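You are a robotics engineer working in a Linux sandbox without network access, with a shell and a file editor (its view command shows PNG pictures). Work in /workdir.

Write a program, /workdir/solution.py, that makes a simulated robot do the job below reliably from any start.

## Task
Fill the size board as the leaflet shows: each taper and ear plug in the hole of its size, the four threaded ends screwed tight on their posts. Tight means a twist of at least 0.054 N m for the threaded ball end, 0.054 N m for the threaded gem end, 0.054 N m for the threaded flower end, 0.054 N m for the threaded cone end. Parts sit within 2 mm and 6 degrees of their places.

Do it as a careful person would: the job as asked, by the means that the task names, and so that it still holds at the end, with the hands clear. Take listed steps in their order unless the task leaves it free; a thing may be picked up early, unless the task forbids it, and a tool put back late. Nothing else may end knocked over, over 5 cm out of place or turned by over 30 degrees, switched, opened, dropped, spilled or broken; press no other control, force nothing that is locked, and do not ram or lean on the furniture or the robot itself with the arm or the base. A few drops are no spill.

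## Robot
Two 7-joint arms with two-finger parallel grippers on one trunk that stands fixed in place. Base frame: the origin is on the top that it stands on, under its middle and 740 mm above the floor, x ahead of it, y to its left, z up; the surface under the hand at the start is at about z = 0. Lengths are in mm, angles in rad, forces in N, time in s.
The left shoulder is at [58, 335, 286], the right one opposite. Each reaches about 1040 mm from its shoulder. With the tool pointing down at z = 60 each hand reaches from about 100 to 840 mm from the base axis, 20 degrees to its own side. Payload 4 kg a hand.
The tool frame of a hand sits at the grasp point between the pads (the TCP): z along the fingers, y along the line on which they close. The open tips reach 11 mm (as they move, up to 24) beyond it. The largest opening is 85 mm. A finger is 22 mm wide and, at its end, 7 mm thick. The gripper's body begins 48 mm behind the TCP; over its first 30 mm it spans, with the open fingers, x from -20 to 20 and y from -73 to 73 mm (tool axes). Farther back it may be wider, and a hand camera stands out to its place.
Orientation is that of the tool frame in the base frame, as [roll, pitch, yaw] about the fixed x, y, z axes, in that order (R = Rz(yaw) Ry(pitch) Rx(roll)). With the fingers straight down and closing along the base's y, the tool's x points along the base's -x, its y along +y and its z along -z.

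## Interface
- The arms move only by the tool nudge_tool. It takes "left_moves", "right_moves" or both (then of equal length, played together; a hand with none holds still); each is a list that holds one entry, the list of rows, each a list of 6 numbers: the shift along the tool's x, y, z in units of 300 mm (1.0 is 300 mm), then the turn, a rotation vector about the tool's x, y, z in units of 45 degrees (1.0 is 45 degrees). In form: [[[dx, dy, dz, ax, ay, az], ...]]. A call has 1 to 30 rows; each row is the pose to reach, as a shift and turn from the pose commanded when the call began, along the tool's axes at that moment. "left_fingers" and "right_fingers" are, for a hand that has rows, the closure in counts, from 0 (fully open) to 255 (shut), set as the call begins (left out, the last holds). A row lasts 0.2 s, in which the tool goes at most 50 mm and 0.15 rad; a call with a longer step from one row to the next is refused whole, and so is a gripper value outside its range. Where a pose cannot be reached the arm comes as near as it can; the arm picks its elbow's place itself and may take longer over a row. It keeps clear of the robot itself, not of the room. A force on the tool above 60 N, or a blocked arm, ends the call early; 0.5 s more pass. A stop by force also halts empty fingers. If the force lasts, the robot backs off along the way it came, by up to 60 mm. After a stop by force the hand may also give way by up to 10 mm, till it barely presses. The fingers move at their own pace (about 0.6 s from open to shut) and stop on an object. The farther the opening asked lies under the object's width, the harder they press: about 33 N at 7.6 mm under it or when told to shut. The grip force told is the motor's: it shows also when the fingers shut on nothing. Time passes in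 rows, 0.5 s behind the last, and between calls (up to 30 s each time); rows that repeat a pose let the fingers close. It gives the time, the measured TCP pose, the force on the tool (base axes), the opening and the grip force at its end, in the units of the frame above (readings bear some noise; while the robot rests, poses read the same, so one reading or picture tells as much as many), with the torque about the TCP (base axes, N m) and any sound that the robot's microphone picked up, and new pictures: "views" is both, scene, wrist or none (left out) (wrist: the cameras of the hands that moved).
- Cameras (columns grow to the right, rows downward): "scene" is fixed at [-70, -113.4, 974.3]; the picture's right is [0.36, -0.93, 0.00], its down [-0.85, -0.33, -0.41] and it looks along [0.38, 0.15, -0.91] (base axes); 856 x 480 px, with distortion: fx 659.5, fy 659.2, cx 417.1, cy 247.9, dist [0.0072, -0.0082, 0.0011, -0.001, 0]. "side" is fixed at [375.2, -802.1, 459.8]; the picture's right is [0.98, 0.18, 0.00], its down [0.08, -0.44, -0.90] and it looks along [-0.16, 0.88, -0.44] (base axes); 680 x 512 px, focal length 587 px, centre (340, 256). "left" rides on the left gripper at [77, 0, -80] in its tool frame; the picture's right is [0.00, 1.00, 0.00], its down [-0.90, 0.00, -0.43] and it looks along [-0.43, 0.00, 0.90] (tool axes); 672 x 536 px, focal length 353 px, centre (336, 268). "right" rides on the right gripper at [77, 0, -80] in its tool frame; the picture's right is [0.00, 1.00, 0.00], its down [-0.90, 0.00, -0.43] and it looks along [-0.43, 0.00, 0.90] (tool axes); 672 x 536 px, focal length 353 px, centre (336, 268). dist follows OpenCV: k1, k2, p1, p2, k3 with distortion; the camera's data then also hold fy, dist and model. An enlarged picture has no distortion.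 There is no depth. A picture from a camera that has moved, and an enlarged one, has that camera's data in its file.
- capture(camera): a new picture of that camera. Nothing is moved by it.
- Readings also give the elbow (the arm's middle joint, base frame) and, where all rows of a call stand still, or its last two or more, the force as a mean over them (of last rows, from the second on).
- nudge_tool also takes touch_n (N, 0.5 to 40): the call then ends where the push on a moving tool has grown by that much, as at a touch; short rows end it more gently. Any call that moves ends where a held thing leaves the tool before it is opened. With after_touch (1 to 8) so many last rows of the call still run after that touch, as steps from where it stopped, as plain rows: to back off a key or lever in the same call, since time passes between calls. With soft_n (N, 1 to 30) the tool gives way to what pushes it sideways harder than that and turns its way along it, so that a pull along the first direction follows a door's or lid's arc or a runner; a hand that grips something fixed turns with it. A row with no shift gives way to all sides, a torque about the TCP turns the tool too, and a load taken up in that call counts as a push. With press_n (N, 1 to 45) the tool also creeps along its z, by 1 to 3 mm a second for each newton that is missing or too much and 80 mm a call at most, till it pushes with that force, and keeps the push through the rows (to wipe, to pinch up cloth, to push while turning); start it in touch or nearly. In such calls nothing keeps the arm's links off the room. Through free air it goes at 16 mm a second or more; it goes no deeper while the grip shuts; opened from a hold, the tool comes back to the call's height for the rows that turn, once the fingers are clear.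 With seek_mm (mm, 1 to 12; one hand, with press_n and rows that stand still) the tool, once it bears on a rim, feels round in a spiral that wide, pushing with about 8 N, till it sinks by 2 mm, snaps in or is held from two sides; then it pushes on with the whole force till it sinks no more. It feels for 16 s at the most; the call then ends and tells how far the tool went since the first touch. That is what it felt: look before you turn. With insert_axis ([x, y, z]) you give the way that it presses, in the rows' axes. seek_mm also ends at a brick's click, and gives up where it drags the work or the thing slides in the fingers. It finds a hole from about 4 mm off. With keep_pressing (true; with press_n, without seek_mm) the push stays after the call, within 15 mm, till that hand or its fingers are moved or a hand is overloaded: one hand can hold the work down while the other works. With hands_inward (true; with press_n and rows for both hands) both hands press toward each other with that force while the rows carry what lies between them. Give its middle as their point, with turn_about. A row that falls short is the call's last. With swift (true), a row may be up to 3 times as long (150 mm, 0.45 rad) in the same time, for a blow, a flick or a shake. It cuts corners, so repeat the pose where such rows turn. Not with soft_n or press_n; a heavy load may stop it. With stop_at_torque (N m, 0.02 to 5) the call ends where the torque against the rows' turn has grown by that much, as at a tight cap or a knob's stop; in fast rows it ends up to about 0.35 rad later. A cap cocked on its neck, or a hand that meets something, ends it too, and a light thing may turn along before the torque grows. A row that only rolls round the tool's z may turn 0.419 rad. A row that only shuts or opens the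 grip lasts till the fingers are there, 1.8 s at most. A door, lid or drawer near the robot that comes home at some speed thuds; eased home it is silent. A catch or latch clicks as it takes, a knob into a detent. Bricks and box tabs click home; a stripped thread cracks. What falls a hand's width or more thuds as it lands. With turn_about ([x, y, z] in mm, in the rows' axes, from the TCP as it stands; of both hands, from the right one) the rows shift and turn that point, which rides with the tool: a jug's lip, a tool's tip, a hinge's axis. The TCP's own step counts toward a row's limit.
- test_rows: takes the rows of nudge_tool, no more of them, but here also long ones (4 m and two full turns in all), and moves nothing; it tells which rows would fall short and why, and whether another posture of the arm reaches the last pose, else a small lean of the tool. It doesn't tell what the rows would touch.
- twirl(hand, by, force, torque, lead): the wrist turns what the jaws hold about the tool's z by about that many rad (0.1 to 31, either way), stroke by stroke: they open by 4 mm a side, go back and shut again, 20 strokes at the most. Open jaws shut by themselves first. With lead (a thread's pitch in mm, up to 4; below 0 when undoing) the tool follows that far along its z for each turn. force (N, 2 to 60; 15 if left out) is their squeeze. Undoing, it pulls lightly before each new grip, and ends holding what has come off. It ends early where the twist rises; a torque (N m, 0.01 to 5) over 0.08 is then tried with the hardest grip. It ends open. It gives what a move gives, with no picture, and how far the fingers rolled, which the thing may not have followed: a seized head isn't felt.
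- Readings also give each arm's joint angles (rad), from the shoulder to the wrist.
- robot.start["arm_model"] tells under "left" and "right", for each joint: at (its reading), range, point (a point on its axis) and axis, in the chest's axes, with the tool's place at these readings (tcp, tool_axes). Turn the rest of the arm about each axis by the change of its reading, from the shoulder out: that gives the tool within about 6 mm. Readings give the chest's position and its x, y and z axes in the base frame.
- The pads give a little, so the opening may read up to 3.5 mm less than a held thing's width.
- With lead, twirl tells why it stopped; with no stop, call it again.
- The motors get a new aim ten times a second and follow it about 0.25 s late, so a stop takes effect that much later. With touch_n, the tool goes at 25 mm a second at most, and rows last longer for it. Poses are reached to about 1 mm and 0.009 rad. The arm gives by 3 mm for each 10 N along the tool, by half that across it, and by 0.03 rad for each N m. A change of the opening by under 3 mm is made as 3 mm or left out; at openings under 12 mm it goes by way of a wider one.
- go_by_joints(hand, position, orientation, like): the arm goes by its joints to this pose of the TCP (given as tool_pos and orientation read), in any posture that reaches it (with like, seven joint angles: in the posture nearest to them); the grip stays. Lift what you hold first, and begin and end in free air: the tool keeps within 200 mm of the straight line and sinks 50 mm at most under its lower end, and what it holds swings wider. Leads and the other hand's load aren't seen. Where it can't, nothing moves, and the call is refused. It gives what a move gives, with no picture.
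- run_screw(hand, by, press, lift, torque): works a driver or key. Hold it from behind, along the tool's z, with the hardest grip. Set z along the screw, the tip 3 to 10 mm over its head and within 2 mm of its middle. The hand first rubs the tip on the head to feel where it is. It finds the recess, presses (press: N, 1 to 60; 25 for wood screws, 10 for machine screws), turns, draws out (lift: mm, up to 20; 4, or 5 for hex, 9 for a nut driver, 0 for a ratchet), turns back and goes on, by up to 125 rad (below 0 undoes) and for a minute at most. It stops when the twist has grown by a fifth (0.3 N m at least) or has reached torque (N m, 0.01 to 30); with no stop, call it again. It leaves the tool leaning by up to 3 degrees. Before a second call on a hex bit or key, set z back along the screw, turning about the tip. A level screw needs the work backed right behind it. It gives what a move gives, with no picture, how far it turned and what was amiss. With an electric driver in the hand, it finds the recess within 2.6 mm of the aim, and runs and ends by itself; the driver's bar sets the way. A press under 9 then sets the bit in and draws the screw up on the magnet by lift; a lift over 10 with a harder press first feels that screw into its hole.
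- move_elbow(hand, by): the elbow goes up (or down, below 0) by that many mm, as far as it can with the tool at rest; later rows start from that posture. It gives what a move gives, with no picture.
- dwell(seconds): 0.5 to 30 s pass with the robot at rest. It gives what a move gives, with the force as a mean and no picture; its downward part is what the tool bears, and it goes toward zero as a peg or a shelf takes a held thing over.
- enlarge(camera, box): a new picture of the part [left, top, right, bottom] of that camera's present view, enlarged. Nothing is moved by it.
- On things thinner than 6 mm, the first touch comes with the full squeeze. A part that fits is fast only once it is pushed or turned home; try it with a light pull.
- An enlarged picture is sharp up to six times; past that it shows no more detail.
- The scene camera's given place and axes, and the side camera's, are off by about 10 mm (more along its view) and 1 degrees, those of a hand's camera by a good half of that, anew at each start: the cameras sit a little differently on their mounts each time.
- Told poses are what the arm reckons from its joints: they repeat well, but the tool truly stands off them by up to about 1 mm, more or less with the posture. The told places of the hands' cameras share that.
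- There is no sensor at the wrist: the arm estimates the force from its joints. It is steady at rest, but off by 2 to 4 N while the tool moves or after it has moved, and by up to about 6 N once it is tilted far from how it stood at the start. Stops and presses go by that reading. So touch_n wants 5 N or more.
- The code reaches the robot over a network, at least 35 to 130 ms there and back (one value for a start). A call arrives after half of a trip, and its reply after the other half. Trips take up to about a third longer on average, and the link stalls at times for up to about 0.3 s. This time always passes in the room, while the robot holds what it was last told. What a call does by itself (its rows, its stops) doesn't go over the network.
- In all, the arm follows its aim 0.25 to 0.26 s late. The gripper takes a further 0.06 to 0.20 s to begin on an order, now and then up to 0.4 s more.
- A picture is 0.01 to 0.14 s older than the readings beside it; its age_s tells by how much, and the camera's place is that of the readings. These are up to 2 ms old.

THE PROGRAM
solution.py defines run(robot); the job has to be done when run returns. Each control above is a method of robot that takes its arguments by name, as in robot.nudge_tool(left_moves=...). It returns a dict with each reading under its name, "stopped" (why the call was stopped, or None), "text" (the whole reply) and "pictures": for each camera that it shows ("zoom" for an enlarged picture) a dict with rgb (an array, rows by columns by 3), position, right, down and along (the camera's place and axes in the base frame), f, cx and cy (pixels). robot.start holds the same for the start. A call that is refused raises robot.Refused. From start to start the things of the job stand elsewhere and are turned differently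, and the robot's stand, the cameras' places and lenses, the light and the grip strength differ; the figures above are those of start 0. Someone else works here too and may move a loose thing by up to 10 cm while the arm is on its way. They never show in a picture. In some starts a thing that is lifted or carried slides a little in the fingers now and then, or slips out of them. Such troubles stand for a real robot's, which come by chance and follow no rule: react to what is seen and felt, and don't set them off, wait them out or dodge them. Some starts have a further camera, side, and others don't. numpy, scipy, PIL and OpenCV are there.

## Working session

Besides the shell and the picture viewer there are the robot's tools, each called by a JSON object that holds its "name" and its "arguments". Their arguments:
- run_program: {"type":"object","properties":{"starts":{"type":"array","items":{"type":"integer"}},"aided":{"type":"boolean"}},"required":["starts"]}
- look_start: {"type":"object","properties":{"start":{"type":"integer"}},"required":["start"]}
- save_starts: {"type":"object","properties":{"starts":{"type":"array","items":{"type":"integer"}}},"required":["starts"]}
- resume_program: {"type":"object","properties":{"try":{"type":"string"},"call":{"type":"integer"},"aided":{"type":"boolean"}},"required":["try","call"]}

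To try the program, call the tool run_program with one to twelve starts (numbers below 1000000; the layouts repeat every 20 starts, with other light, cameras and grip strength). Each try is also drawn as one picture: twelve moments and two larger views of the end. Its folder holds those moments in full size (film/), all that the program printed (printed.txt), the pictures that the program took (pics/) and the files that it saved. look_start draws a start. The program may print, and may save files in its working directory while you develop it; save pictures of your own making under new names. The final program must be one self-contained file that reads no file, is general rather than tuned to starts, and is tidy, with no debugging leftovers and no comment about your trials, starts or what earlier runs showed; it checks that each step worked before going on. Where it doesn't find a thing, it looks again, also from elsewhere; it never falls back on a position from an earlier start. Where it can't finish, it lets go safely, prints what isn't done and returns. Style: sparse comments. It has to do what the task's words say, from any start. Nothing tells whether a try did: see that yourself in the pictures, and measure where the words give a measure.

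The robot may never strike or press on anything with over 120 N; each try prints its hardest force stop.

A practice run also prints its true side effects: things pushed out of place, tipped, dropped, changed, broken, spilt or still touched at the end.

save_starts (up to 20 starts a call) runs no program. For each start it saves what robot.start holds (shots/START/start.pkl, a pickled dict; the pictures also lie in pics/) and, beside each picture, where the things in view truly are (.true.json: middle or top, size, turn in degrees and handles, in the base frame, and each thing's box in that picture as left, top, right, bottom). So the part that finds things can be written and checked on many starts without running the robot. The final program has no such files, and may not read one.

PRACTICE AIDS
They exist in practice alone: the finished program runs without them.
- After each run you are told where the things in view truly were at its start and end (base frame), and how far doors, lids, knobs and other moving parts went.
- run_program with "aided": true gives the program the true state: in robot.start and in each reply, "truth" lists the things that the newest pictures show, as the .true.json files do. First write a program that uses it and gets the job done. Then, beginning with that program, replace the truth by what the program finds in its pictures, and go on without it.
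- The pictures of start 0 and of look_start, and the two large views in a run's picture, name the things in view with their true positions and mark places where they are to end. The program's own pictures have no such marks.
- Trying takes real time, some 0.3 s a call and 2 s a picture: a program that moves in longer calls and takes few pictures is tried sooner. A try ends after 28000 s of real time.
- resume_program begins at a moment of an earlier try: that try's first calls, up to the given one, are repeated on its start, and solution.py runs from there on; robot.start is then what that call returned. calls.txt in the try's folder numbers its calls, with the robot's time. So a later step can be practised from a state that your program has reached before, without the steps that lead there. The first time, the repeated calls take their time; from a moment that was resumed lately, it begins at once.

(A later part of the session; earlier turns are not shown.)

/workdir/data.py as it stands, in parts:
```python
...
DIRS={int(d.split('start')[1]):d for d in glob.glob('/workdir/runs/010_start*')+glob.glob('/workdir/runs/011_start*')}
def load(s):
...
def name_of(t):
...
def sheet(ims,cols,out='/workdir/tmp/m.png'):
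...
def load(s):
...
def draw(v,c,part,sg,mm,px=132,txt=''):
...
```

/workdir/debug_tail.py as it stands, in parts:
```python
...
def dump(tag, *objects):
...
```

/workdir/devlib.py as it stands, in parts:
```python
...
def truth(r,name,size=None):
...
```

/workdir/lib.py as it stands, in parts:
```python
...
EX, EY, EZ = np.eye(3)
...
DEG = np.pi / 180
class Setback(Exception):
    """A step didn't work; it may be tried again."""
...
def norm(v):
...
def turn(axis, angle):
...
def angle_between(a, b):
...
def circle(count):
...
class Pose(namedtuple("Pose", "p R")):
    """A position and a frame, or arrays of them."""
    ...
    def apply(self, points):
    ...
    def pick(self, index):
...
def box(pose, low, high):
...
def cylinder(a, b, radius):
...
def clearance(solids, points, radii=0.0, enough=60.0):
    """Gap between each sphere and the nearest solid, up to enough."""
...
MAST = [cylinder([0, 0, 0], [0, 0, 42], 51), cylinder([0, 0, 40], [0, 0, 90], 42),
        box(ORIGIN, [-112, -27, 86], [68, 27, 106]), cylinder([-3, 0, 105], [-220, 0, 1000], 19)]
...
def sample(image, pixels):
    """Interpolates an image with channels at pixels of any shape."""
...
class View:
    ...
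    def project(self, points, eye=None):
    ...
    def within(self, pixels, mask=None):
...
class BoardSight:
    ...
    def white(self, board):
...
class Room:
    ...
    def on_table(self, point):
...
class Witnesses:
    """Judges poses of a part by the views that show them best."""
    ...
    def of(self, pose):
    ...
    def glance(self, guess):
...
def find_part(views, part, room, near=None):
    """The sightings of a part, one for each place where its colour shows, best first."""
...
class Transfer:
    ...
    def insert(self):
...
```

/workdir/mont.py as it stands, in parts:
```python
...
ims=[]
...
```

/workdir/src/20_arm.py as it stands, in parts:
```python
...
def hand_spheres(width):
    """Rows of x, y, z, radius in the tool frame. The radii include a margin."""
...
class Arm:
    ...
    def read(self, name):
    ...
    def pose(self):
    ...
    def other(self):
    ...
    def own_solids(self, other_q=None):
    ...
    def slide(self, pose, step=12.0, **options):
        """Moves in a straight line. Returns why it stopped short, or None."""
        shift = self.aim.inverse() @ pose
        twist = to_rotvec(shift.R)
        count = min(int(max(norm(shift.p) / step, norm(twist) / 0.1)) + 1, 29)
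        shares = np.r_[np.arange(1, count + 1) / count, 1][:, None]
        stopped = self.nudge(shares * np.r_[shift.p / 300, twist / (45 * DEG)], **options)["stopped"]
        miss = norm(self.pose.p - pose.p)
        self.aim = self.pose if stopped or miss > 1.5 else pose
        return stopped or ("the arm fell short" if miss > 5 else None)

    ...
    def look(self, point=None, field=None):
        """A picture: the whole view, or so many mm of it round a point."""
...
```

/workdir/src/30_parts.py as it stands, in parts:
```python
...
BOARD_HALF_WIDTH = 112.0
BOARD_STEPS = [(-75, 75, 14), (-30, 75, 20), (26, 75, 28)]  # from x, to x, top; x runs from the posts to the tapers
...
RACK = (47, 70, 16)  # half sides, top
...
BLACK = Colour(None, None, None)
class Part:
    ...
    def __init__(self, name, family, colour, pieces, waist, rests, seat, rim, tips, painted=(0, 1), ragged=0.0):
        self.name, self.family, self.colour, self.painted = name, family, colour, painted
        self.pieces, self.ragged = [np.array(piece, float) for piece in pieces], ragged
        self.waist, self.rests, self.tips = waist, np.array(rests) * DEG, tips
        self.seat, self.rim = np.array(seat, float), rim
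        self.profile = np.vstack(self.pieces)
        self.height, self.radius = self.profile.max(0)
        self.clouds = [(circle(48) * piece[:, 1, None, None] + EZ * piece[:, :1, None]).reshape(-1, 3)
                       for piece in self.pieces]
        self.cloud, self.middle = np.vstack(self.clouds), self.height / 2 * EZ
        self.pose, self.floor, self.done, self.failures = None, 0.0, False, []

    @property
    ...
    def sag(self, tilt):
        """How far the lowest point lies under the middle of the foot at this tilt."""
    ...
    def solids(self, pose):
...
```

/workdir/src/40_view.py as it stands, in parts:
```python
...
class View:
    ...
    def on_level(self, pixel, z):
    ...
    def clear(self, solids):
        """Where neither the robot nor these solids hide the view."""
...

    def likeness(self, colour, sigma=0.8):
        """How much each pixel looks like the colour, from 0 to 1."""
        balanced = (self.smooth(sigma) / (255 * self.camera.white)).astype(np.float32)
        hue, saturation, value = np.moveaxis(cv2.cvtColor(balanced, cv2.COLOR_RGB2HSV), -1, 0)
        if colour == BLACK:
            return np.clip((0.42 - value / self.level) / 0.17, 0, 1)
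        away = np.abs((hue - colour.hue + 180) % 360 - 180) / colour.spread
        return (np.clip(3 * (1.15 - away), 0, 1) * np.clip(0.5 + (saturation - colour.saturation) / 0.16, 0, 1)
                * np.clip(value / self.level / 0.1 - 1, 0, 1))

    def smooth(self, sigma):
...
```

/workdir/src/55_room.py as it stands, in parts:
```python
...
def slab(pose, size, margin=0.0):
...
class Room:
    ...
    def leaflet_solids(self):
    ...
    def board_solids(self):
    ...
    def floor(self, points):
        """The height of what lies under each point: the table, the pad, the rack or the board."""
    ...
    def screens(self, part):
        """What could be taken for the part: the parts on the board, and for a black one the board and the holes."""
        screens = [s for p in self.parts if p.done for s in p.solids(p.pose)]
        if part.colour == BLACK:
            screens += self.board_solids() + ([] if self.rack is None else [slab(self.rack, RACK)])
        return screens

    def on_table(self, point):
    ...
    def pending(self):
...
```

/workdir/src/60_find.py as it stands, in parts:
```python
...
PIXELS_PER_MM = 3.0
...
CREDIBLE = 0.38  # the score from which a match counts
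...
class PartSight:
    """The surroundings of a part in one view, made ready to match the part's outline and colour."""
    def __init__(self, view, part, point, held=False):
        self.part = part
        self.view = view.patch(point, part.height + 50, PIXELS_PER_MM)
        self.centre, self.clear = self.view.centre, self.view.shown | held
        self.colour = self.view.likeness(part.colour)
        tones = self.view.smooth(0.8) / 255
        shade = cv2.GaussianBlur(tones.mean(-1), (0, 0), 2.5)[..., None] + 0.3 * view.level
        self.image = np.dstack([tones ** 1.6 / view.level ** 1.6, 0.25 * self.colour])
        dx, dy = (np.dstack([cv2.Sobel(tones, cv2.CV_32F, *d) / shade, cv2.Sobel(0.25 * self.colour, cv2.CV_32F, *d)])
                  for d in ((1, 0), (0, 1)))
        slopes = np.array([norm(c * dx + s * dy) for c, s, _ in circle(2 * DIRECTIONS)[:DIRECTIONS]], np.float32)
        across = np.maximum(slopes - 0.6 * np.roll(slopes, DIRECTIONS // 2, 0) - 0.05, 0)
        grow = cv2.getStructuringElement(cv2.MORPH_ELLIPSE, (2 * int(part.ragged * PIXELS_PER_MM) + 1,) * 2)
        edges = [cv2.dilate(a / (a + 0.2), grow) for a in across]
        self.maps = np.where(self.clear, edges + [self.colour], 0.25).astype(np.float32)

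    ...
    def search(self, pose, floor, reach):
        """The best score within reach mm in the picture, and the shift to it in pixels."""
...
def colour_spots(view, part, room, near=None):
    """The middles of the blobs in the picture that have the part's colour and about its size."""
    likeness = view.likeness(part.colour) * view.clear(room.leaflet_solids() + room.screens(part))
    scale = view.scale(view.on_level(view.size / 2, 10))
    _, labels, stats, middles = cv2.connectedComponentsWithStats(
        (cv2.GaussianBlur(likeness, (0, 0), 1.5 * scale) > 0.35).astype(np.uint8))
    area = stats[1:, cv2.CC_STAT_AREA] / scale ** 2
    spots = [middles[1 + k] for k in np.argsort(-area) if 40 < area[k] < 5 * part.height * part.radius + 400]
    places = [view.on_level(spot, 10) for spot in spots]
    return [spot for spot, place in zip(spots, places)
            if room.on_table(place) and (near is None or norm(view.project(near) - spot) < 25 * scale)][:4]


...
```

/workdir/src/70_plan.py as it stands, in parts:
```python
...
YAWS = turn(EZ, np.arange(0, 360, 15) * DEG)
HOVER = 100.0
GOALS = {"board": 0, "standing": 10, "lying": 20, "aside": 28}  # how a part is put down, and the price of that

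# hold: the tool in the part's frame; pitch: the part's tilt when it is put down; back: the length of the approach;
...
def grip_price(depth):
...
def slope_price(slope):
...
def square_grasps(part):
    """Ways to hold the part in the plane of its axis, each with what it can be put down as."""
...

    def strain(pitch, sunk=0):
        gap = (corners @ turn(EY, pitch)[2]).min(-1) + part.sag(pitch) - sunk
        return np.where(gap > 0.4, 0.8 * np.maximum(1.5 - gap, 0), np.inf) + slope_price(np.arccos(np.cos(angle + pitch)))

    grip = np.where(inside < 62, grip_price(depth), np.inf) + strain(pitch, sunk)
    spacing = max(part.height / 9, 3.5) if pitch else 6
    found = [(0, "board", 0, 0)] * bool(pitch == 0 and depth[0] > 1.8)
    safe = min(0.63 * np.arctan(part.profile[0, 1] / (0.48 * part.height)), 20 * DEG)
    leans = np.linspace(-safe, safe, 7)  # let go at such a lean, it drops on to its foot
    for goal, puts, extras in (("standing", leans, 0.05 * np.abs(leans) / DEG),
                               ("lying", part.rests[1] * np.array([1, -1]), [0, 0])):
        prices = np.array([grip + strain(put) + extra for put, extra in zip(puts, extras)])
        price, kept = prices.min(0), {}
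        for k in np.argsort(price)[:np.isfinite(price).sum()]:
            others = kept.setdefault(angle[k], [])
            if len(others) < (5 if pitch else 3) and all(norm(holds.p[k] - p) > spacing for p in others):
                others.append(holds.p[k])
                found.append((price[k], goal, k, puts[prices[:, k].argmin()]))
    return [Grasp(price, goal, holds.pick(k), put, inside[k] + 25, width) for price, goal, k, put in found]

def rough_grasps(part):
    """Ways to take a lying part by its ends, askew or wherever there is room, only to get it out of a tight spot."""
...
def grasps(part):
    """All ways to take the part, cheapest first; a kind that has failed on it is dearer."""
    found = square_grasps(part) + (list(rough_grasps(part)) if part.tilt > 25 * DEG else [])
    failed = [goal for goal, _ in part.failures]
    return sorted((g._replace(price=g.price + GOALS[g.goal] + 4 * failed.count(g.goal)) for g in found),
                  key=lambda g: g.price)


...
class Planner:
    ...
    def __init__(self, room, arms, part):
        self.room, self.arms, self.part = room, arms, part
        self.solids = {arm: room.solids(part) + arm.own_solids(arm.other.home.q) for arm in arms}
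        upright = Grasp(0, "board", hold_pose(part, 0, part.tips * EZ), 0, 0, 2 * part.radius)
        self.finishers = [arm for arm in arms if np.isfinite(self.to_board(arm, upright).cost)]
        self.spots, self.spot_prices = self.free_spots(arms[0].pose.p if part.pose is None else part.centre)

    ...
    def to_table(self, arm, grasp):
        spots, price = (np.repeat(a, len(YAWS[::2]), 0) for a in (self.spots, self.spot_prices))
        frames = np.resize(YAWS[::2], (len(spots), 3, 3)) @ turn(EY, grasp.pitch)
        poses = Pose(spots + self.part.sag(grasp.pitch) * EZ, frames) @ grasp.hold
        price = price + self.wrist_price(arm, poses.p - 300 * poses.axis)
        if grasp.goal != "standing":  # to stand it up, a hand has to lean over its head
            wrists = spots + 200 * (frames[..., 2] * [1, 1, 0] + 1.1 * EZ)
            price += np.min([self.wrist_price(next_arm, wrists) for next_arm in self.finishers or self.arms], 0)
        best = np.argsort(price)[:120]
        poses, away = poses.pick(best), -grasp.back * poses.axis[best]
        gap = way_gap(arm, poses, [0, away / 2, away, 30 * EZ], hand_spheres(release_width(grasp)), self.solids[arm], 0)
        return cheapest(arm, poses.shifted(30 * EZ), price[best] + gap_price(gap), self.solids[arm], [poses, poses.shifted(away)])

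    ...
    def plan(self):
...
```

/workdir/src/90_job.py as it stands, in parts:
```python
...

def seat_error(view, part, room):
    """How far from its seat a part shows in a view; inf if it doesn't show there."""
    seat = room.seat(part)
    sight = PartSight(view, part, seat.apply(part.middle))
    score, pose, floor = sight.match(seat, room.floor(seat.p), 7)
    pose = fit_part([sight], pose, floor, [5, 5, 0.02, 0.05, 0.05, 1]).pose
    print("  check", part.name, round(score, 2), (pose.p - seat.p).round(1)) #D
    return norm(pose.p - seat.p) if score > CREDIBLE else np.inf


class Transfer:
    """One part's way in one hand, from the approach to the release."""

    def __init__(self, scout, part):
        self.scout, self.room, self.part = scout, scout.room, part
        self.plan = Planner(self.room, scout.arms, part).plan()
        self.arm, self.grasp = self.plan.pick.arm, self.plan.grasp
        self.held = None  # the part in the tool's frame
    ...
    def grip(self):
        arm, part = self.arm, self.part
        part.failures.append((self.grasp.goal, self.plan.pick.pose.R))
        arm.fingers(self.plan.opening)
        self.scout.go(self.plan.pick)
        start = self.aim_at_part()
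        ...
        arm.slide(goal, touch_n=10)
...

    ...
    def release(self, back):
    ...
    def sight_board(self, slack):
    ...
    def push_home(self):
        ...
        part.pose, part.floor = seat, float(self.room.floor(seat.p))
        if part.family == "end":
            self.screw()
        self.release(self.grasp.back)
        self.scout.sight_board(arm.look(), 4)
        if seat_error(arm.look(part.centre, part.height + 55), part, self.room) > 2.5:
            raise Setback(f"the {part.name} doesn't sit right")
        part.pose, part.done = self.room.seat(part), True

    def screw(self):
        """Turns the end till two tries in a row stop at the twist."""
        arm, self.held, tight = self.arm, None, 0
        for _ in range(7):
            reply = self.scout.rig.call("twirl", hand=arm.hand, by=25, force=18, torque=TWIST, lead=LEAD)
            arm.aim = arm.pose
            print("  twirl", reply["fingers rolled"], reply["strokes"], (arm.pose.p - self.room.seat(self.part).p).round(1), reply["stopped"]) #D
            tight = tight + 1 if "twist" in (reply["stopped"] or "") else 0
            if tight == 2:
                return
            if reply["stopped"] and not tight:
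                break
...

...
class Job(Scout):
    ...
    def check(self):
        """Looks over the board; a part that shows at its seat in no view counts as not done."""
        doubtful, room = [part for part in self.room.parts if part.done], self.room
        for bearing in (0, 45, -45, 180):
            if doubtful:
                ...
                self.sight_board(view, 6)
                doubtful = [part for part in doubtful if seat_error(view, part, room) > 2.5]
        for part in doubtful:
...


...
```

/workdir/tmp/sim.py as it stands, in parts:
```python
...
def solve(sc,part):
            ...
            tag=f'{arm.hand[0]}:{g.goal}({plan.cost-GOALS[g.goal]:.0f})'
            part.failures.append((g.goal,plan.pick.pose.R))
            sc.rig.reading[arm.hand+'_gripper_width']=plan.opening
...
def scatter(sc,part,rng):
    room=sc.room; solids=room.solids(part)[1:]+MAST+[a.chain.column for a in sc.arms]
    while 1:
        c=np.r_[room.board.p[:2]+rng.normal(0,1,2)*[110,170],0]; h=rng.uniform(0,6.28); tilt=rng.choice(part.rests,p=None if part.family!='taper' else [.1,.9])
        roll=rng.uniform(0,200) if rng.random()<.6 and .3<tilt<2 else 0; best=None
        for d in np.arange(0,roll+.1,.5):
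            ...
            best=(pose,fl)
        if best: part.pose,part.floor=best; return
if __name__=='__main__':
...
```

View /workdir/tmp/o.png

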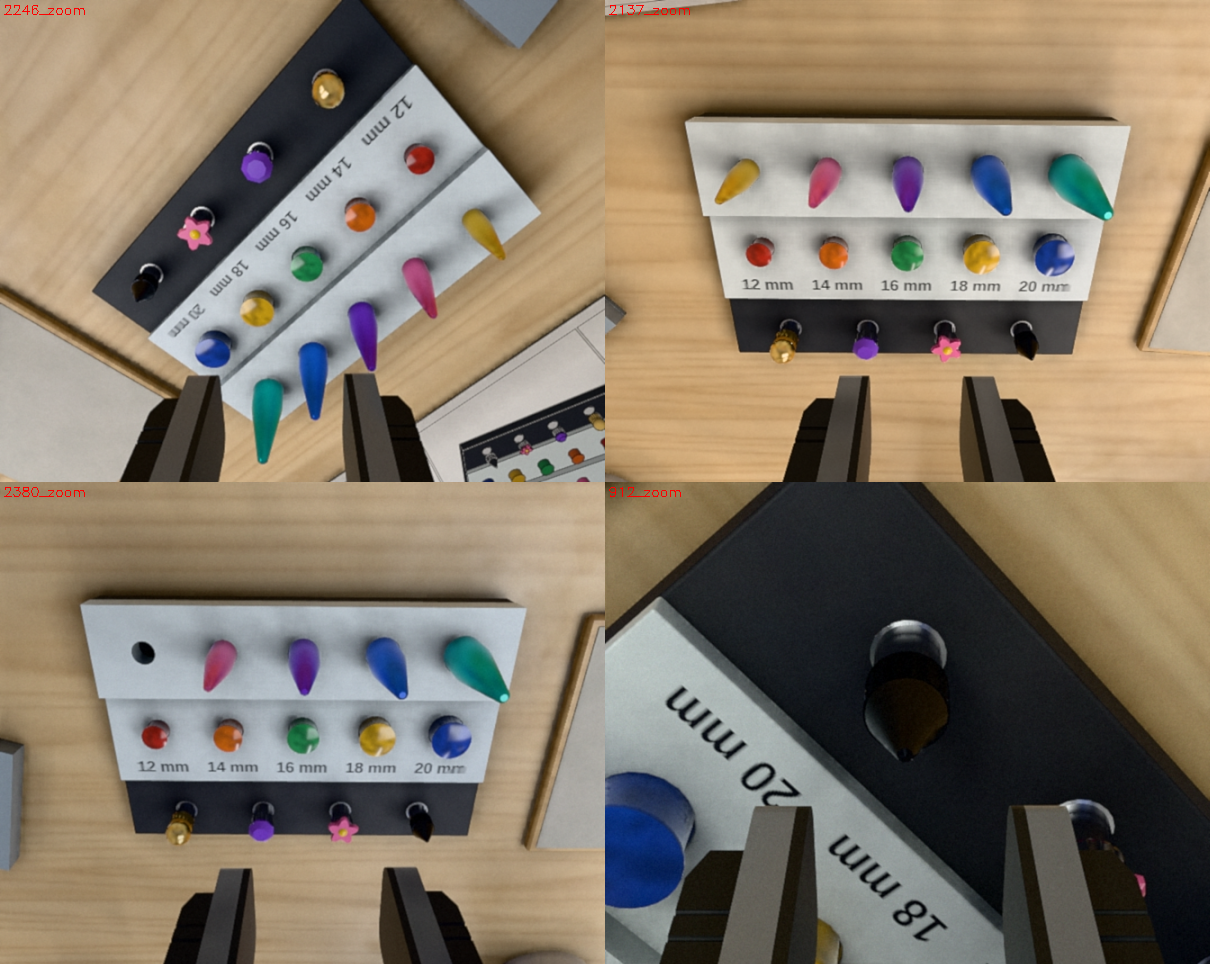

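```bash
cd /workdir && cp -r src bak/src_015 && python3 - <<'E'
import re
def sub(f,a,b,n=1):
    t=open(f).read(); assert t.count(a)>=1,(f,a); open(f,'w').write(t.replace(a,b) if n==0 else t.replace(a,b,n))
# slide tolerance
sub('src/20_arm.py','''return stopped or ("the arm fell short" if miss > 5 else None)''','''return stopped or ("the arm fell short" if miss > 5 + norm(shift.p) / 8 else None)''')
# black likeness
sub('src/40_view.py','''    def likeness(self, colour, sigma=0.8):
        """How much each pixel looks like the colour, from 0 to 1."""
        balanced = (self.smooth(sigma) / (255 * self.camera.white)).astype(np.float32)
        hue, saturation, value = np.moveaxis(cv2.cvtColor(balanced, cv2.COLOR_RGB2HSV), -1, 0)
        if colour == BLACK:
            return np.clip((0.42 - value / self.level) / 0.17, 0, 1)
''','''    def likeness(self, colour, scale):
        """How much each pixel looks like the colour, from 0 to 1. Black must be darker than what is round it."""
        balanced = (self.smooth(0.8) / (255 * self.camera.white)).astype(np.float32)
        hue, saturation, value = np.moveaxis(cv2.cvtColor(balanced, cv2.COLOR_RGB2HSV), -1, 0)
        if colour == BLACK:
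            blue = balanced[..., 2] + 0.02
            ground = cv2.morphologyEx(blue, cv2.MORPH_CLOSE, np.ones((int(11 * scale) * 2 + 1,) * 2))
            return np.clip(np.minimum((0.42 - value / self.level) / 0.17, (0.75 - blue / ground) / 0.25), 0, 1)
''')
sub('src/60_find.py','self.view.likeness(part.colour)','self.view.likeness(part.colour, PIXELS_PER_MM)')
sub('src/60_find.py','''    likeness = view.likeness(part.colour) * view.clear(room.leaflet_solids() + room.screens(part))
    scale = view.scale(view.on_level(view.size / 2, 10))
''','''    scale = view.scale(view.on_level(view.size / 2, 10))
    likeness = view.likeness(part.colour, scale) * view.clear(room.leaflet_solids() + room.screens(part))
''')
sub('src/55_room.py','''        """What could be taken for the part: the parts on the board, and for a black one the board and the holes."""
        screens = [s for p in self.parts if p.done for s in p.solids(p.pose)]
        if part.colour == BLACK:
            screens += self.board_solids() + ([] if self.rack is None else [slab(self.rack, RACK)])
        return screens
''','''        """What could be taken for the part: the parts on the board; for a black one also holes and the board's sides."""
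        screens = [s for p in self.parts if p.done for s in p.solids(p.pose)]
        if part.colour == BLACK:
            (front, back, top), w = BOARD_STEPS[0], BOARD_HALF_WIDTH
            corners = [(front, w), (front, -w), (back, -w), (back, w)]
            screens += [box(self.board, [*a, 0], [*b, top]) for a, b in zip(corners, np.roll(corners, 1, 0))]
            screens += [cylinder(*self.board.apply([p.seat * [1, 1, 0] + z * EZ for z in (top, p.rim)]), p.radius)
                        for p in self.pending()]
            screens += [] if self.rack is None else [slab(self.rack, RACK)]
        return screens
''')
# drop allowance
sub('src/70_plan.py','''    def strain(pitch, sunk=0):
        gap = (corners @ turn(EY, pitch)[2]).min(-1) + part.sag(pitch) - sunk
        return np.where(gap > 0.4, 0.8 * np.maximum(1.5 - gap, 0), np.inf) + slope_price(np.arccos(np.cos(angle + pitch)))

    grip = np.where(inside < 62, grip_price(depth), np.inf) + strain(pitch, sunk)
''','''    def strain(pitch, least, price):
        """What speaks against the part being on the ground at this pitch, as the fingertips come close to it."""
        gap = (corners @ turn(EY, pitch)[2]).min(-1) + part.sag(pitch)
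        return np.where(gap > least, price * np.maximum(1.5 - gap, 0), np.inf) + slope_price(np.arccos(np.cos(angle + pitch)))

    grip = np.where(inside < 62, grip_price(depth), np.inf) + strain(pitch, sunk + 0.4, 0.8)
''')
sub('src/70_plan.py','''    safe = min(0.63 * np.arctan(part.profile[0, 1] / (0.48 * part.height)), 20 * DEG)
''','''    safe = min(0.63 * np.arctan(part.profile[0, 1] / (0.48 * part.height)), 21 * DEG)
''')
sub('src/70_plan.py','''grip + strain(put) + extra''','''grip + strain(put, -LONGEST_DROP, 0.45) + extra''')
sub('src/70_plan.py','''HOVER = 100.0
''','''HOVER = 100.0
LONGEST_DROP = 4.0  # where the fingertips meet the table first, the part is let go this far above it at most
''')
sub('src/70_plan.py','''        poses = Pose(spots + self.part.sag(grasp.pitch) * EZ, frames) @ grasp.hold
''','''        hand = hand_spheres(grasp.width)
        rise = max(self.part.sag(grasp.pitch), (hand[:, 3] - grasp.hold.apply(hand[:, :3]) @ turn(EY, grasp.pitch)[2]).max())
        poses = Pose(spots + rise * EZ, frames) @ grasp.hold
''')
sub('src/70_plan.py','''    """All ways to take the part, cheapest first; a kind that has failed on it is dearer."""
    found = square_grasps(part) + (list(rough_grasps(part)) if part.tilt > 25 * DEG else [])
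    failed = [goal for goal, _ in part.failures]
    return sorted((g._replace(price=g.price + GOALS[g.goal] + 4 * failed.count(g.goal)) for g in found),
                  key=lambda g: g.price)
''','''    """All ways to take the part, cheapest first. A kind that has failed is dearer; after many tries they are varied."""
    found = square_grasps(part) + (list(rough_grasps(part)) if part.tilt > 25 * DEG else [])
    failed = [goal for goal, _ in part.failures]
    whims = np.random.default_rng(part.tries).uniform(0, max(part.tries - 3, 0), len(found))
    return sorted((g._replace(price=g.price + GOALS[g.goal] + 4 * failed.count(g.goal) + whim * (g.goal != "board"))
                   for g, whim in zip(found, whims)), key=lambda g: g.price)


def yielding(solid, part):
    """The solid, less as much of its margin as the part is seen to lie in."""
    if part.pose is None or part.sunk > 2:
        return solid
    depth = np.clip(-clearance([solid], part.pose.apply(part.cloud)).min(), 0, 9)
    return solid._replace(half=solid.half - [depth, depth, 0])
''')
sub('src/70_plan.py','''        self.solids = {arm: room.solids(part) + arm.own_solids(arm.other.home.q) for arm in arms}
''','''        self.solids = {arm: [yielding(solid, part) for solid in room.solids(part) + arm.own_solids(arm.other.home.q)]
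                       for arm in arms}
''')
sub('src/30_parts.py','''        self.pose, self.floor, self.done, self.failures = None, 0.0, False, []
''','''        self.pose, self.floor, self.done = None, 0.0, False
        self.tries, self.failures = 0, []
''')
sub('src/90_job.py','''        part.failures.append((self.grasp.goal, self.plan.pick.pose.R))
''','''        part.tries += 1
        part.failures.append((self.grasp.goal, self.plan.pick.pose.R))
''')
t=open('src/90_job.py').read()
a=t.index('def seat_error'); b=t.index('class Transfer')
t=t[:a]+'''def shows_at_seat(view, part, room):
    """Whether the part is seen at its seat, and about as well as anywhere near it."""
    seat = room.seat(part)
    sight = PartSight(view, part, seat.apply(part.middle))
    there, near = (sight.search(seat, room.floor(seat.p), reach)[0] for reach in (1.5, 8))
    print("  check", part.name, round(there, 2), round(near, 2)) #D
    dump("seat", view, part, room.board) #D
    return there > max(CREDIBLE, near - 0.15)


'''+t[b:]
open('src/90_job.py','w').write(t)
sub('src/90_job.py','''        if part.family == "end":
            self.screw()
        self.release(self.grasp.back)
        self.scout.sight_board(arm.look(), 4)
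        if seat_error(arm.look(part.centre, part.height + 55), part, self.room) > 2.5:
            raise Setback(f"the {part.name} doesn't sit right")
        part.pose, part.done = self.room.seat(part), True
''','''        threaded = part.family == "end" and self.screw() > 4 * np.pi
        self.release(self.grasp.back)
        self.scout.sight_board(arm.look(), 4)
        if not (threaded or shows_at_seat(arm.look(part.centre, part.height + 55), part, self.room)):
            raise Setback(f"the {part.name} doesn't sit right")
        part.pose, part.done = self.room.seat(part), True
''')
sub('src/90_job.py','''        """Turns the end till two tries in a row stop at the twist."""
        arm, self.held, tight = self.arm, None, 0
''','''        """Turns the end till two tries in a row stop at the twist. Gives how far it has turned."""
        arm, self.held, tight, turned = self.arm, None, 0, 0.0
''')
sub('src/90_job.py','''            arm.aim = arm.pose
            print("  twirl"''','''            arm.aim, turned = arm.pose, turned + reply["fingers rolled"]
            print("  twirl"''')
sub('src/90_job.py','''            if tight == 2:
                return
''','''            if tight == 2:
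                return turned
''')
sub('src/90_job.py','''        """Looks over the board; a part that shows at its seat in no view counts as not done."""
        doubtful, room = [part for part in self.room.parts if part.done], self.room
''','''        """Looks over the board; a taper or plug that shows at its seat in no view counts as not done."""
        doubtful, room = [part for part in self.room.parts if part.done and part.family != "end"], self.room
''')
sub('src/90_job.py','if seat_error(view, part, room) > 2.5]','if not shows_at_seat(view, part, room)]')
E
./build.sh && python3 tmp/t_g.py | sed 's/np.float64//g' | grep standing; cat tmp/t_inv.py
```

```text
1938 lib.py
12 mm taper 90 standing 18 [((3.1), 55, 6), ((3.2), 35, 0), ((3.3), 35, 0), ((3.3), 55, 6)]
20 mm taper 90 standing 22 [((1.8), 55, 8), ((1.8), 45, 8), ((1.8), 55, 8), ((1.8), 45, 8)]
12 mm ear plug 86 standing 19 [((2.0), 51, 17), ((2.2), 46, 11), ((2.2), 56, 17), ((2.2), 41, 6)]
12 mm ear plug 180 standing 0 []
20 mm ear plug 86 standing 50 [((1.4), 51, 14), ((1.4), 51, 14), ((1.6), 46, 7), ((1.6), 56, 21)]
20 mm ear plug 180 standing 0 []
threaded ball end 88 standing 30 [((1.9), 48, 13), ((2.0), 58, 20), ((2.0), 53, 20), ((2.2), 43, 7)]
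threaded gem end 86 standing 41 [((2.1), 51, 21), ((2.1), 46, 21), ((2.3), 41, 14), ((2.4), 31, 7)]
threaded gem end 125 standing 2 [((7.0), 70, 21), ((7.3), 75, 21)]
threaded gem end 180 standing 0 []
threaded flower end 74 standing 59 [((1.2), 39, 14), ((1.2), 44, 14), ((1.4), 49, 14), ((1.5), 54, 21)]
threaded flower end 162 standing 0 []
threaded cone end 89 standing 22 [((3.1), 39, 20), ((3.3), 34, 20), ((3.6), 49, 20), ((3.7), 44, 20)]
threaded cone end 114 standing 3 [((6.7), 59, 20), ((7.0), 64, 20), ((7.5), 69, 20)]
import sys; sys.path.insert(0,'/workdir')
from data import *
ims=[]; t0=time.time()
for s in (map(int,sys.argv[1:]) if len(sys.argv)>1 else sorted(DIRS)):
    D=load(s); V={name_of(v.truth):v for v in D['close']}; room=D['room']; E=[]
    take_stock(D['survey'],room.parts,room)
    for p in room.parts:
        v=V[p.name]; t=v.truth; c=np.array(t['centre'])
        if p.pose is not None:
            e=p.centre-c; tilt=np.degrees(np.arccos(p.pose.axis[2])); E.append(e)
            if norm(e)>2.2 or abs(tilt-t['tilt'])>5: print(' ',s,p.name,e,round(tilt),t['tilt'],p.floor)
        else: print(' ',s,p.name,'NONE')
    print(s,np.median(E,0),np.std(E,0),round(time.time()-t0))
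```

```bash
cd /workdir && python3 - <<'E'
t=open('tmp/sim.py').read()
t=t.replace("solids=room.solids(part)[1:]+MAST","solids=[x._replace(half=x.half-[5,5,0]) if x.half.max()>200 else x for x in room.solids(part)[1:]]+MAST")
t=t.replace("roll=rng.uniform(0,200) if rng.random()<.6 and .3<tilt<2 else 0","roll=(rng.uniform(0,200) if rng.random()<.6 else 0)+400*(os.environ.get('ROLL')=='1') if .3<tilt<2 else 0")
t=t.replace("        if best: part.pose","        if os.environ.get('ROLL')=='1' and (d>=roll-1 or not room.on_table(pl)): continue\n        if best: part.pose")
t=t.replace("part.failures.append((g.goal,plan.pick.pose.R))","part.failures.append((g.goal,plan.pick.pose.R)); part.tries+=1")
open('tmp/sim.py','w').write(t)
E
(timeout 560 python3 tmp/t_inv.py > tmp/inv.txt 2>&1 &) ; ROLL=1 timeout 550 python3 tmp/sim.py rand 1000 1060 | cut -c1-200; sleep 5; cat tmp/inv.txt
```

```text
1000 L 2 16 mm ear plug [109. 298.   9.] b [-197.  329.] 86 73 !no grasp gets  False
1001 L 13 18 mm ear plug [636. 655.  10.] b [332. 585.] 86 -31 !no grasp gets  False
1004 L 7 12 mm taper [221.  83.  26.] b [-34.  13.] 90 137 r:standing(12)[z400] r:board(2) True
1008 L 3 16 mm taper [218. 556.   8.] b [-85. 586.] 90 -6 !no grasp gets  False
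1010 L 7 14 mm taper [332. 180.  35.] b [ 77. 110.] 90 -7 l:lying(8) r:standing(8)[z278] r:board(2) True
1034 L 6 threaded cone end [ 319. -227.   26.] b [ 13. -97.] 114 56 !no grasp gets  False
1043 L 7 16 mm taper [169.  69.   8.] b [-86.  -1.] 90 -95 l:aside(9) l:standing(8)[z295] r:board(2) True
1046 L 0 14 mm taper [341. -20.  24.] b [ 86. -40.] 58 169 r:aside(9) l:standing(9)[try10] l:board(2) True
1048 L 7 threaded ball end [ 72. 273.   7.] b [-183.  203.] 88 79 !no grasp gets  False
1051 L 1 threaded ball end [109. 508.   7.] b [-194.  589.] 88 37 !no grasp gets  False
1054 L 3 12 mm taper [693. 302.   6.] b [389. 331.] 90 -97 !no grasp gets  False
1055 L 5 threaded gem end [369.  79.  36.] b [64.  9.] 86 -164 !no grasp gets  False
1058 L 14 12 mm taper [681. 309.   6.] b [375. 339.] 90 -76 !no grasp gets  False
1059 L 7 14 mm ear plug [119. 323.   8.] b [-136.  253.] 86 28 !no grasp gets  False
n 60 bad 10
```

```bash
cd /workdir && sleep 120; cat tmp/inv.txt; pgrep -f t_inv
```

```text
0 [0.12 0.51 0.03] [0.53 0.51 0.25] 27
  1 12 mm taper [-0.52  0.12 -2.14] 2 0 16
1 [-0.18  0.36  0.03] [0.52 0.35 0.61] 49
  2 12 mm taper [ 1.28 -2.14 -0.5 ] 1 0 16
  2 14 mm taper [ 0.41 -0.66 -2.48] 2 0 16
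  2 16 mm taper [ 1.73 -3.07 -0.25] 3 0 16
  2 18 mm taper [ 0.65 -2.46  0.41] 2 0 16
  2 threaded ball end [1.12 3.79 0.4 ] 88 88 0
2 [ 0.32 -0.7   0.02] [0.67 1.56 0.69] 79
  3 12 mm taper [ -40.25 -621.26   -4.51] 0 0 0
  3 14 mm taper [-1.54  1.58  0.1 ] 0 0 16
  3 16 mm taper [-0.68 -0.19 -6.12] 7 0 16
  3 18 mm taper [-1.05  0.65 -2.9 ] 1 0 16
  3 18 mm ear plug [97.   99.18 -0.5 ] 86 0 0
  3 threaded ball end [-57.49 528.15   7.98] 0 88 16
  3 threaded cone end [-0.26 -4.37 -0.3 ] 114 115 0
3 [-0.25  0.25  0.01] [ 32.   219.54   3.02] 107
  4 14 mm ear plug [-1.81  1.79  0.01] 0 0 0
4 [-0.91 -0.03  0.02] [0.58 0.85 0.26] 127
  5 16 mm taper [ 0.74 -3.09 -0.27] 1 0 16
  5 18 mm taper [-0.19  0.02 -3.22] 0 0 16
5 [ 0.32 -0.13  0.02] [0.44 0.96 0.86] 152
  6 threaded cone end [-3.61  3.44  4.87] 0 115 0
6 [0.27 0.64 0.01] [1.13 0.9  1.35] 170
  7 12 mm taper [-0.17 -1.48 -4.74] 2 0 16
  7 14 mm taper [ 0.75 -1.97 -2.49] 4 0 16
7 [-0.1  -0.3   0.01] [0.42 0.75 1.36] 196
  8 12 mm taper [-0.01 -0.49 -3.41] 1 0 16
  8 16 mm taper [-0.2  -0.1  -3.24] 1 0 16
  8 threaded ball end [1.24 1.98 0.39] 88 87 0
8 [ 0.27 -0.15  0.02] [0.73 0.67 1.2 ] 217
13 [-0.3   0.16  0.06] [0.46 0.52 0.26] 242
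  14 18 mm taper [ 1.8  -2.69  0.4 ] 2 0 16
  14 12 mm ear plug [ 0.51 -2.6   0.07] 0 0 9
  14 14 mm ear plug [ 0.17 -2.23  0.78] 89 86 0
  14 18 mm ear plug [ 0.63 -2.41  0.08] 0 0 0
  14 20 mm ear plug [-0.31 -2.69  0.05] 0 0 0
  14 threaded flower end [-0.54 -2.35  0.21] 0 0 9
  14 threaded cone end [ 4.66 -3.95  4.88] 0 115 0
14 [ 0.51 -2.06  0.1 ] [1.23 1.33 1.26] 269
```

```bash
cd /workdir && cat > tmp/t_one.py <<'E'
import sys; sys.path.insert(0,'/workdir')
from data import *
import lib
s=int(sys.argv[1]); D=load(s); room=D['room']; ims=[]
T={name_of(v.truth):v.truth for v in D['close']}
oj=Witnesses.judge
def judge(self,g):
    r=oj(self,g); print('   judge',g.pose.apply(self.part.middle),round(angle_between(g.pose.axis,EZ)/DEG),round(g.score,2),'glance',round(self.glance(g),2),'->',round(r.score,2),r.pose.apply(self.part.middle),round(angle_between(r.pose.axis,EZ)/DEG)); return r
Witnesses.judge=judge
for name in sys.argv[2:]:
    p=[p for p in room.parts if name in p.name][0]; print(p.name,T[p.name]['centre'],T[p.name]['tilt'])
    for f in find_part(D['survey'],p,room):
        print(' ',round(f.score,2),f.pose.apply(p.middle),round(angle_between(f.pose.axis,EZ)/DEG),f.floor)
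        if f.score>0.3:
          for sg in Witnesses(D['survey'],p,room).of(f.pose): ims.append(draw(sg.view,f.pose.apply(p.middle),p,f,p.height+25,160,f'{p.name[-10:]} {f.score:.2f}'))
sheet(ims,8,'/workdir/tmp/o.png')
E
python3 tmp/t_one.py 3 "12 mm taper" "18 mm ear" ball | grep -v judge; cp tmp/o.png tmp/o1.png; python3 tmp/t_one.py 6 cone;  python3 mont.py tmp/o.png 1 1 tmp/o1.png tmp/o.png
```

```text
12 mm taper [343.0, 241.0, 37.0] 0
  0.52 [ 302.75 -380.26   32.49] 0 0
  0.38 [342.21 243.96  48.51] 0 16
  0.34 [379.45 283.85   5.88] 90 0.0
  0.27 [381.1  -55.22   5.89] 91 0.0
  0.26 [550.58 151.62   5.9 ] 90 0.0
  0.1 [276.12  84.41   6.  ] 94 0.0
  0.05 [ 401.28 -283.42   32.47] 0 0
18 mm ear plug [301.0, -384.0, 10.0] 0
  0.65 [ 300.39 -383.74   10.09] 0 0
  0.55 [ 398.   -284.82    9.5 ] 86 0
  0.53 [341.6  240.88  14.82] 39 16
  0.26 [ 195.31 -379.8    10.  ] 178 0
threaded ball end [400.0, -286.0, 7.0] 88
  0.57 [ 399.   -286.07    7.46] 88 0
  0.57 [342.51 242.15  14.98] 0 16
  0.43 [ 304.78 -380.91    7.4 ] 88 0
  0.32 [ 193.5  -380.42    7.42] 88 0
  0.31 [361.56 292.45  13.9 ] 95 0
  0.3 [385.81 -46.83  21.61] 83 0
threaded cone end [109.0, -497.0, 6.0] 115
   judge [265.41 -51.1   21.23] 89 0.57 glance 0.48 -> 0.35 [266.6  -50.89  21.18] 89
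   judge [265.85 -55.14  24.85] 0 0.38 glance 0.46 -> 0.43 [266.02 -56.35  24.89] 0
   judge [266.97 -51.47  19.69] 114 0.53 glance 0.41 -> 0.41 [268.04 -51.78  19.68] 114
   judge [ 265.45 -102.36   21.23] 89 0.51 glance 0.42 -> 0.19 [ 268.71 -100.09   21.18] 89
   judge [ 258.12 -105.93   21.23] 89 0.34 glance 0.38 -> 0.21 [ 259.07 -104.47   21.17] 89
   judge [ 267.37 -107.61   21.23] 89 0.43 glance 0.37 -> 0.35 [ 269.04 -108.54   21.19] 89
   judge [ 268.24 -160.19   19.69] 114 0.43 glance 0.37 -> 0.28 [ 268.67 -160.67   19.67] 114
   judge [ 266.77 -159.27   24.85] 0 0.35 glance 0.34 -> 0.09 [ 266.13 -159.34   24.85] 0
   judge [ 266.37 -153.5    21.23] 89 0.44 glance 0.34 -> 0.04 [ 267.45 -153.58   21.16] 89
   judge [269.54 -50.98  21.23] 89 0.42 glance 0.48 -> 0.35 [266.61 -50.89  21.18] 89
   judge [261.82 -56.24  19.69] 114 0.53 glance 0.48 -> 0.4 [260.39 -56.01  19.62] 114
   judge [265.36 -56.02  24.85] 0 0.53 glance 0.47 -> 0.45 [266.02 -56.39  24.88] 0
   judge [ 262.42 -103.96   21.23] 89 0.43 glance 0.38 -> 0.22 [ 259.11 -104.48   21.17] 89
   judge [ 262.24 -104.48   19.69] 114 0.39 glance 0.38 -> 0.28 [ 261.06 -105.33   19.63] 114
   judge [ 265.4  -104.76   24.85] 0 0.37 glance 0.36 -> 0.32 [ 266.19 -106.68   24.86] 0
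   judge [ 258.45 -152.74   19.69] 114 0.39 glance 0.33 -> 0.11 [ 260.83 -154.41   19.75] 114
   judge [ 233.83 -152.39   24.85] 0 0.41 glance 0.33 -> 0.18 [ 239.53 -150.44   23.7 ] 5
   judge [ 238.09 -152.38   21.23] 89 0.38 glance 0.31 -> 0.13 [ 238.01 -152.23   21.21] 89
   judge [ 231.65 -157.45   19.69] 114 0.39 glance 0.31 -> -0.03 [ 232.01 -157.11   19.67] 114
   judge [ 249.68 -198.19   24.85] 0 0.34 glance 0.3 -> 0.08 [ 250.87 -200.48   24.78] 0
   judge [ 269.11 -207.88   21.23] 89 0.5 glance 0.49 -> 0.41 [ 269.44 -208.24   21.23] 89
   judge [ 268.49 -206.54   19.69] 114 0.5 glance 0.48 -> 0.35 [ 268.57 -206.81   19.69] 114
   judge [ 261.63 -211.38   21.23] 89 0.46 glance 0.43 -> 0.34 [ 262.26 -212.06   21.23] 89
   judge [ 145.92 -721.27    7.23] 89 0.33 glance 0.32 -> 0.22 [ 145.89 -720.85    7.23] 89
   judge [ 157.38 -722.57    7.23] 89 0.32 glance 0.31 -> 0.2 [ 156.63 -720.78    7.23] 89
   judge [ 156.57 -728.27    5.69] 114 0.33 glance 0.31 -> 0.22 [ 156.34 -728.43    5.69] 114
   judge [ 105.51 -493.25   10.85] 0 0.72 glance 0.72 -> 0.61 [ 105.39 -493.56   10.87] 0
   judge [ 103.21 -495.15    5.69] 114 0.71 glance 0.7 -> 0.6 [ 103.17 -495.12    5.71] 114
   judge [ 109.85 -496.09    5.69] 114 0.68 glance 0.66 -> 0.56 [ 109.47 -496.05    5.66] 114
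   judge [  38.67 -408.56   10.85] 0 0.32 glance 0.33 -> 0.21 [  37.68 -408.97   10.85] 0
   judge [  31.7  -413.73    5.69] 114 0.32 glance 0.32 -> 0.22 [  31.66 -413.45    5.69] 114
   judge [  35.49 -405.67    5.69] 114 0.31 glance 0.3 -> 0.21 [  34.89 -405.95    5.68] 114
  0.61 [ 105.39 -493.56   10.87] 0 0
  0.45 [266.02 -56.39  24.88] 0 14
  0.41 [ 269.44 -208.24   21.23] 89 14
  0.35 [ 269.04 -108.54   21.19] 89 14
  0.28 [ 268.67 -160.67   19.67] 114 14
  0.22 [ 145.89 -720.85    7.23] 89 0
  0.22 [  31.66 -413.45    5.69] 114 0
  0.18 [ 239.53 -150.44   23.7 ] 5 14
  0.08 [ 250.87 -200.48   24.78] 0 14
```

View /workdir/tmp/o.png

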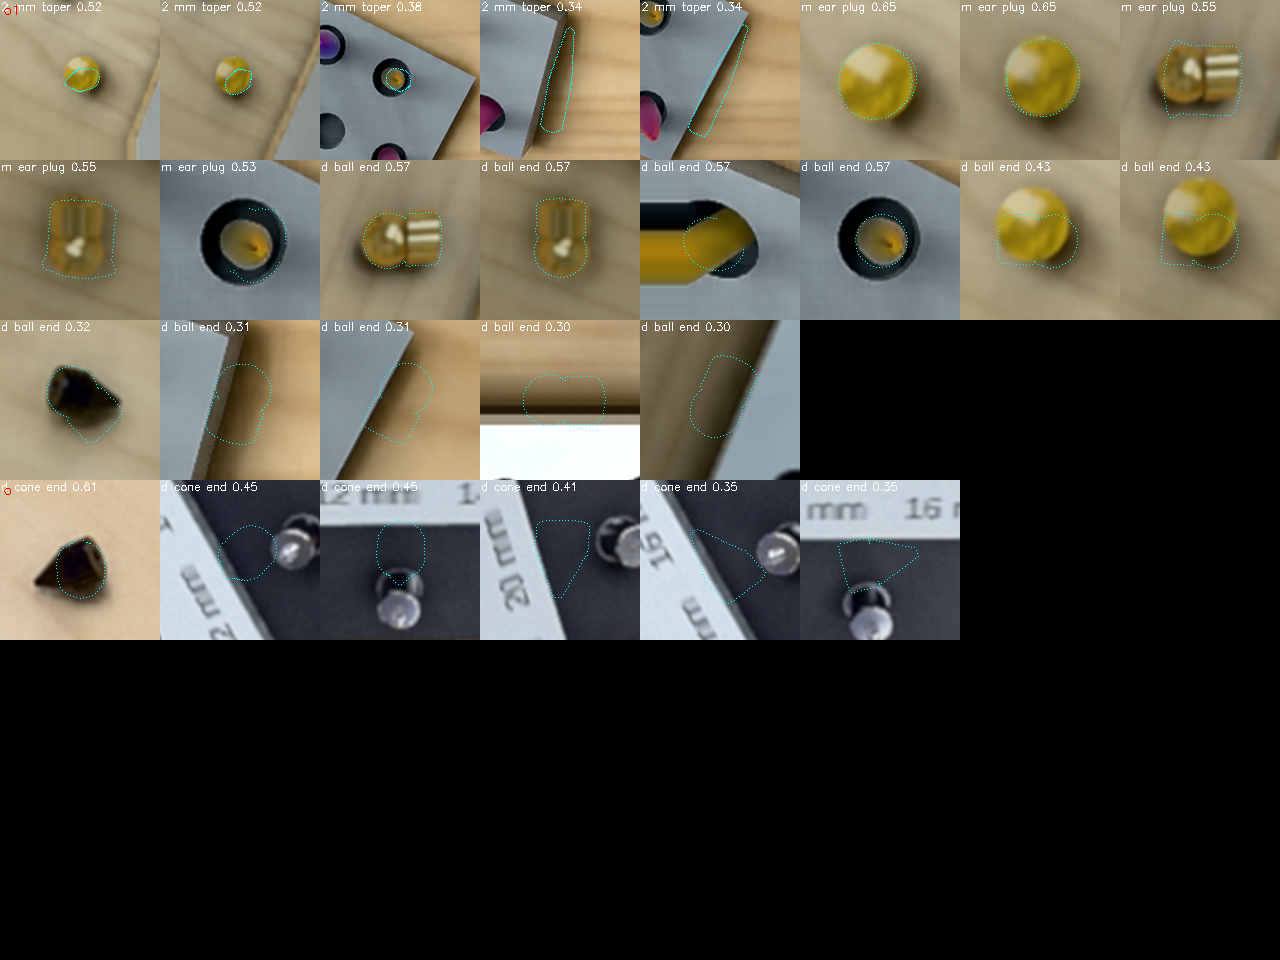

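```bash
cd /workdir && cat > tmp/t_blue.py <<'E'
import sys; sys.path.insert(0,'/workdir')
from data import *
for s in sorted(DIRS):
    D=load(s); room=D['room']
    v=[v for v in D['close'] if 'cone' in v.truth['name']][0]; p=room.parts[-1]
    f=find_part([v],p,room,np.array(v.truth['centre']))[0]
    def blue(v): return v.smooth(0.8)[...,2]/255/v.camera.white[2]/v.level
    C=[];S=[]
    for w in [v]+D['survey']+D['cal']:
        px=w.project(f.pose.apply(np.vstack([circle(8)*3+z*EZ for z in (3,6,9,11)])))
        if w.within(px,w.shown).all(): C.append(np.percentile(sample(blue(w)[...,None],px),[50,85]))
        px=w.project(room.board.apply([(x,y,14) for x in (-68,-55,-40) for y in (-100,-50,0,50,100)]))
        if w.within(px,w.shown).all(): S.append(np.percentile(sample(blue(w)[...,None],px),[15,50]))
    print(s,'cone',np.min(C,0),np.max(C,0),'strip',np.min(S,0),np.max(S,0))
E
python3 tmp/t_blue.py
```

```text
0 cone [0.01 0.03] [0.03 0.1 ] strip [0.13 0.17] [0.22 0.29]
1 cone [0.04 0.17] [0.14 0.25] strip [0.16 0.22] [0.29 0.36]
2 cone [0.02 0.04] [0.11 0.23] strip [0.17 0.21] [0.26 0.37]
3 cone [0.01 0.04] [0.06 0.24] strip [0.16 0.22] [0.26 0.37]
4 cone [0.03 0.07] [0.08 0.32] strip [0.17 0.22] [0.28 0.4 ]
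5 cone [0.02 0.26] [0.22 0.4 ] strip [0.15 0.18] [0.28 0.34]
6 cone [0.02 0.04] [0.05 0.09] strip [0.17 0.24] [0.28 0.39]
7 cone [0.02 0.03] [0.07 0.18] strip [0.18 0.21] [0.28 0.35]
8 cone [0.01 0.04] [0.04 0.23] strip [0.16 0.19] [0.28 0.37]
13 cone [0.02 0.04] [0.06 0.13] strip [0.2  0.23] [0.31 0.38]
14 cone [0.01 0.02] [0.04 0.16] strip [0.14 0.21] [0.24 0.36]
```

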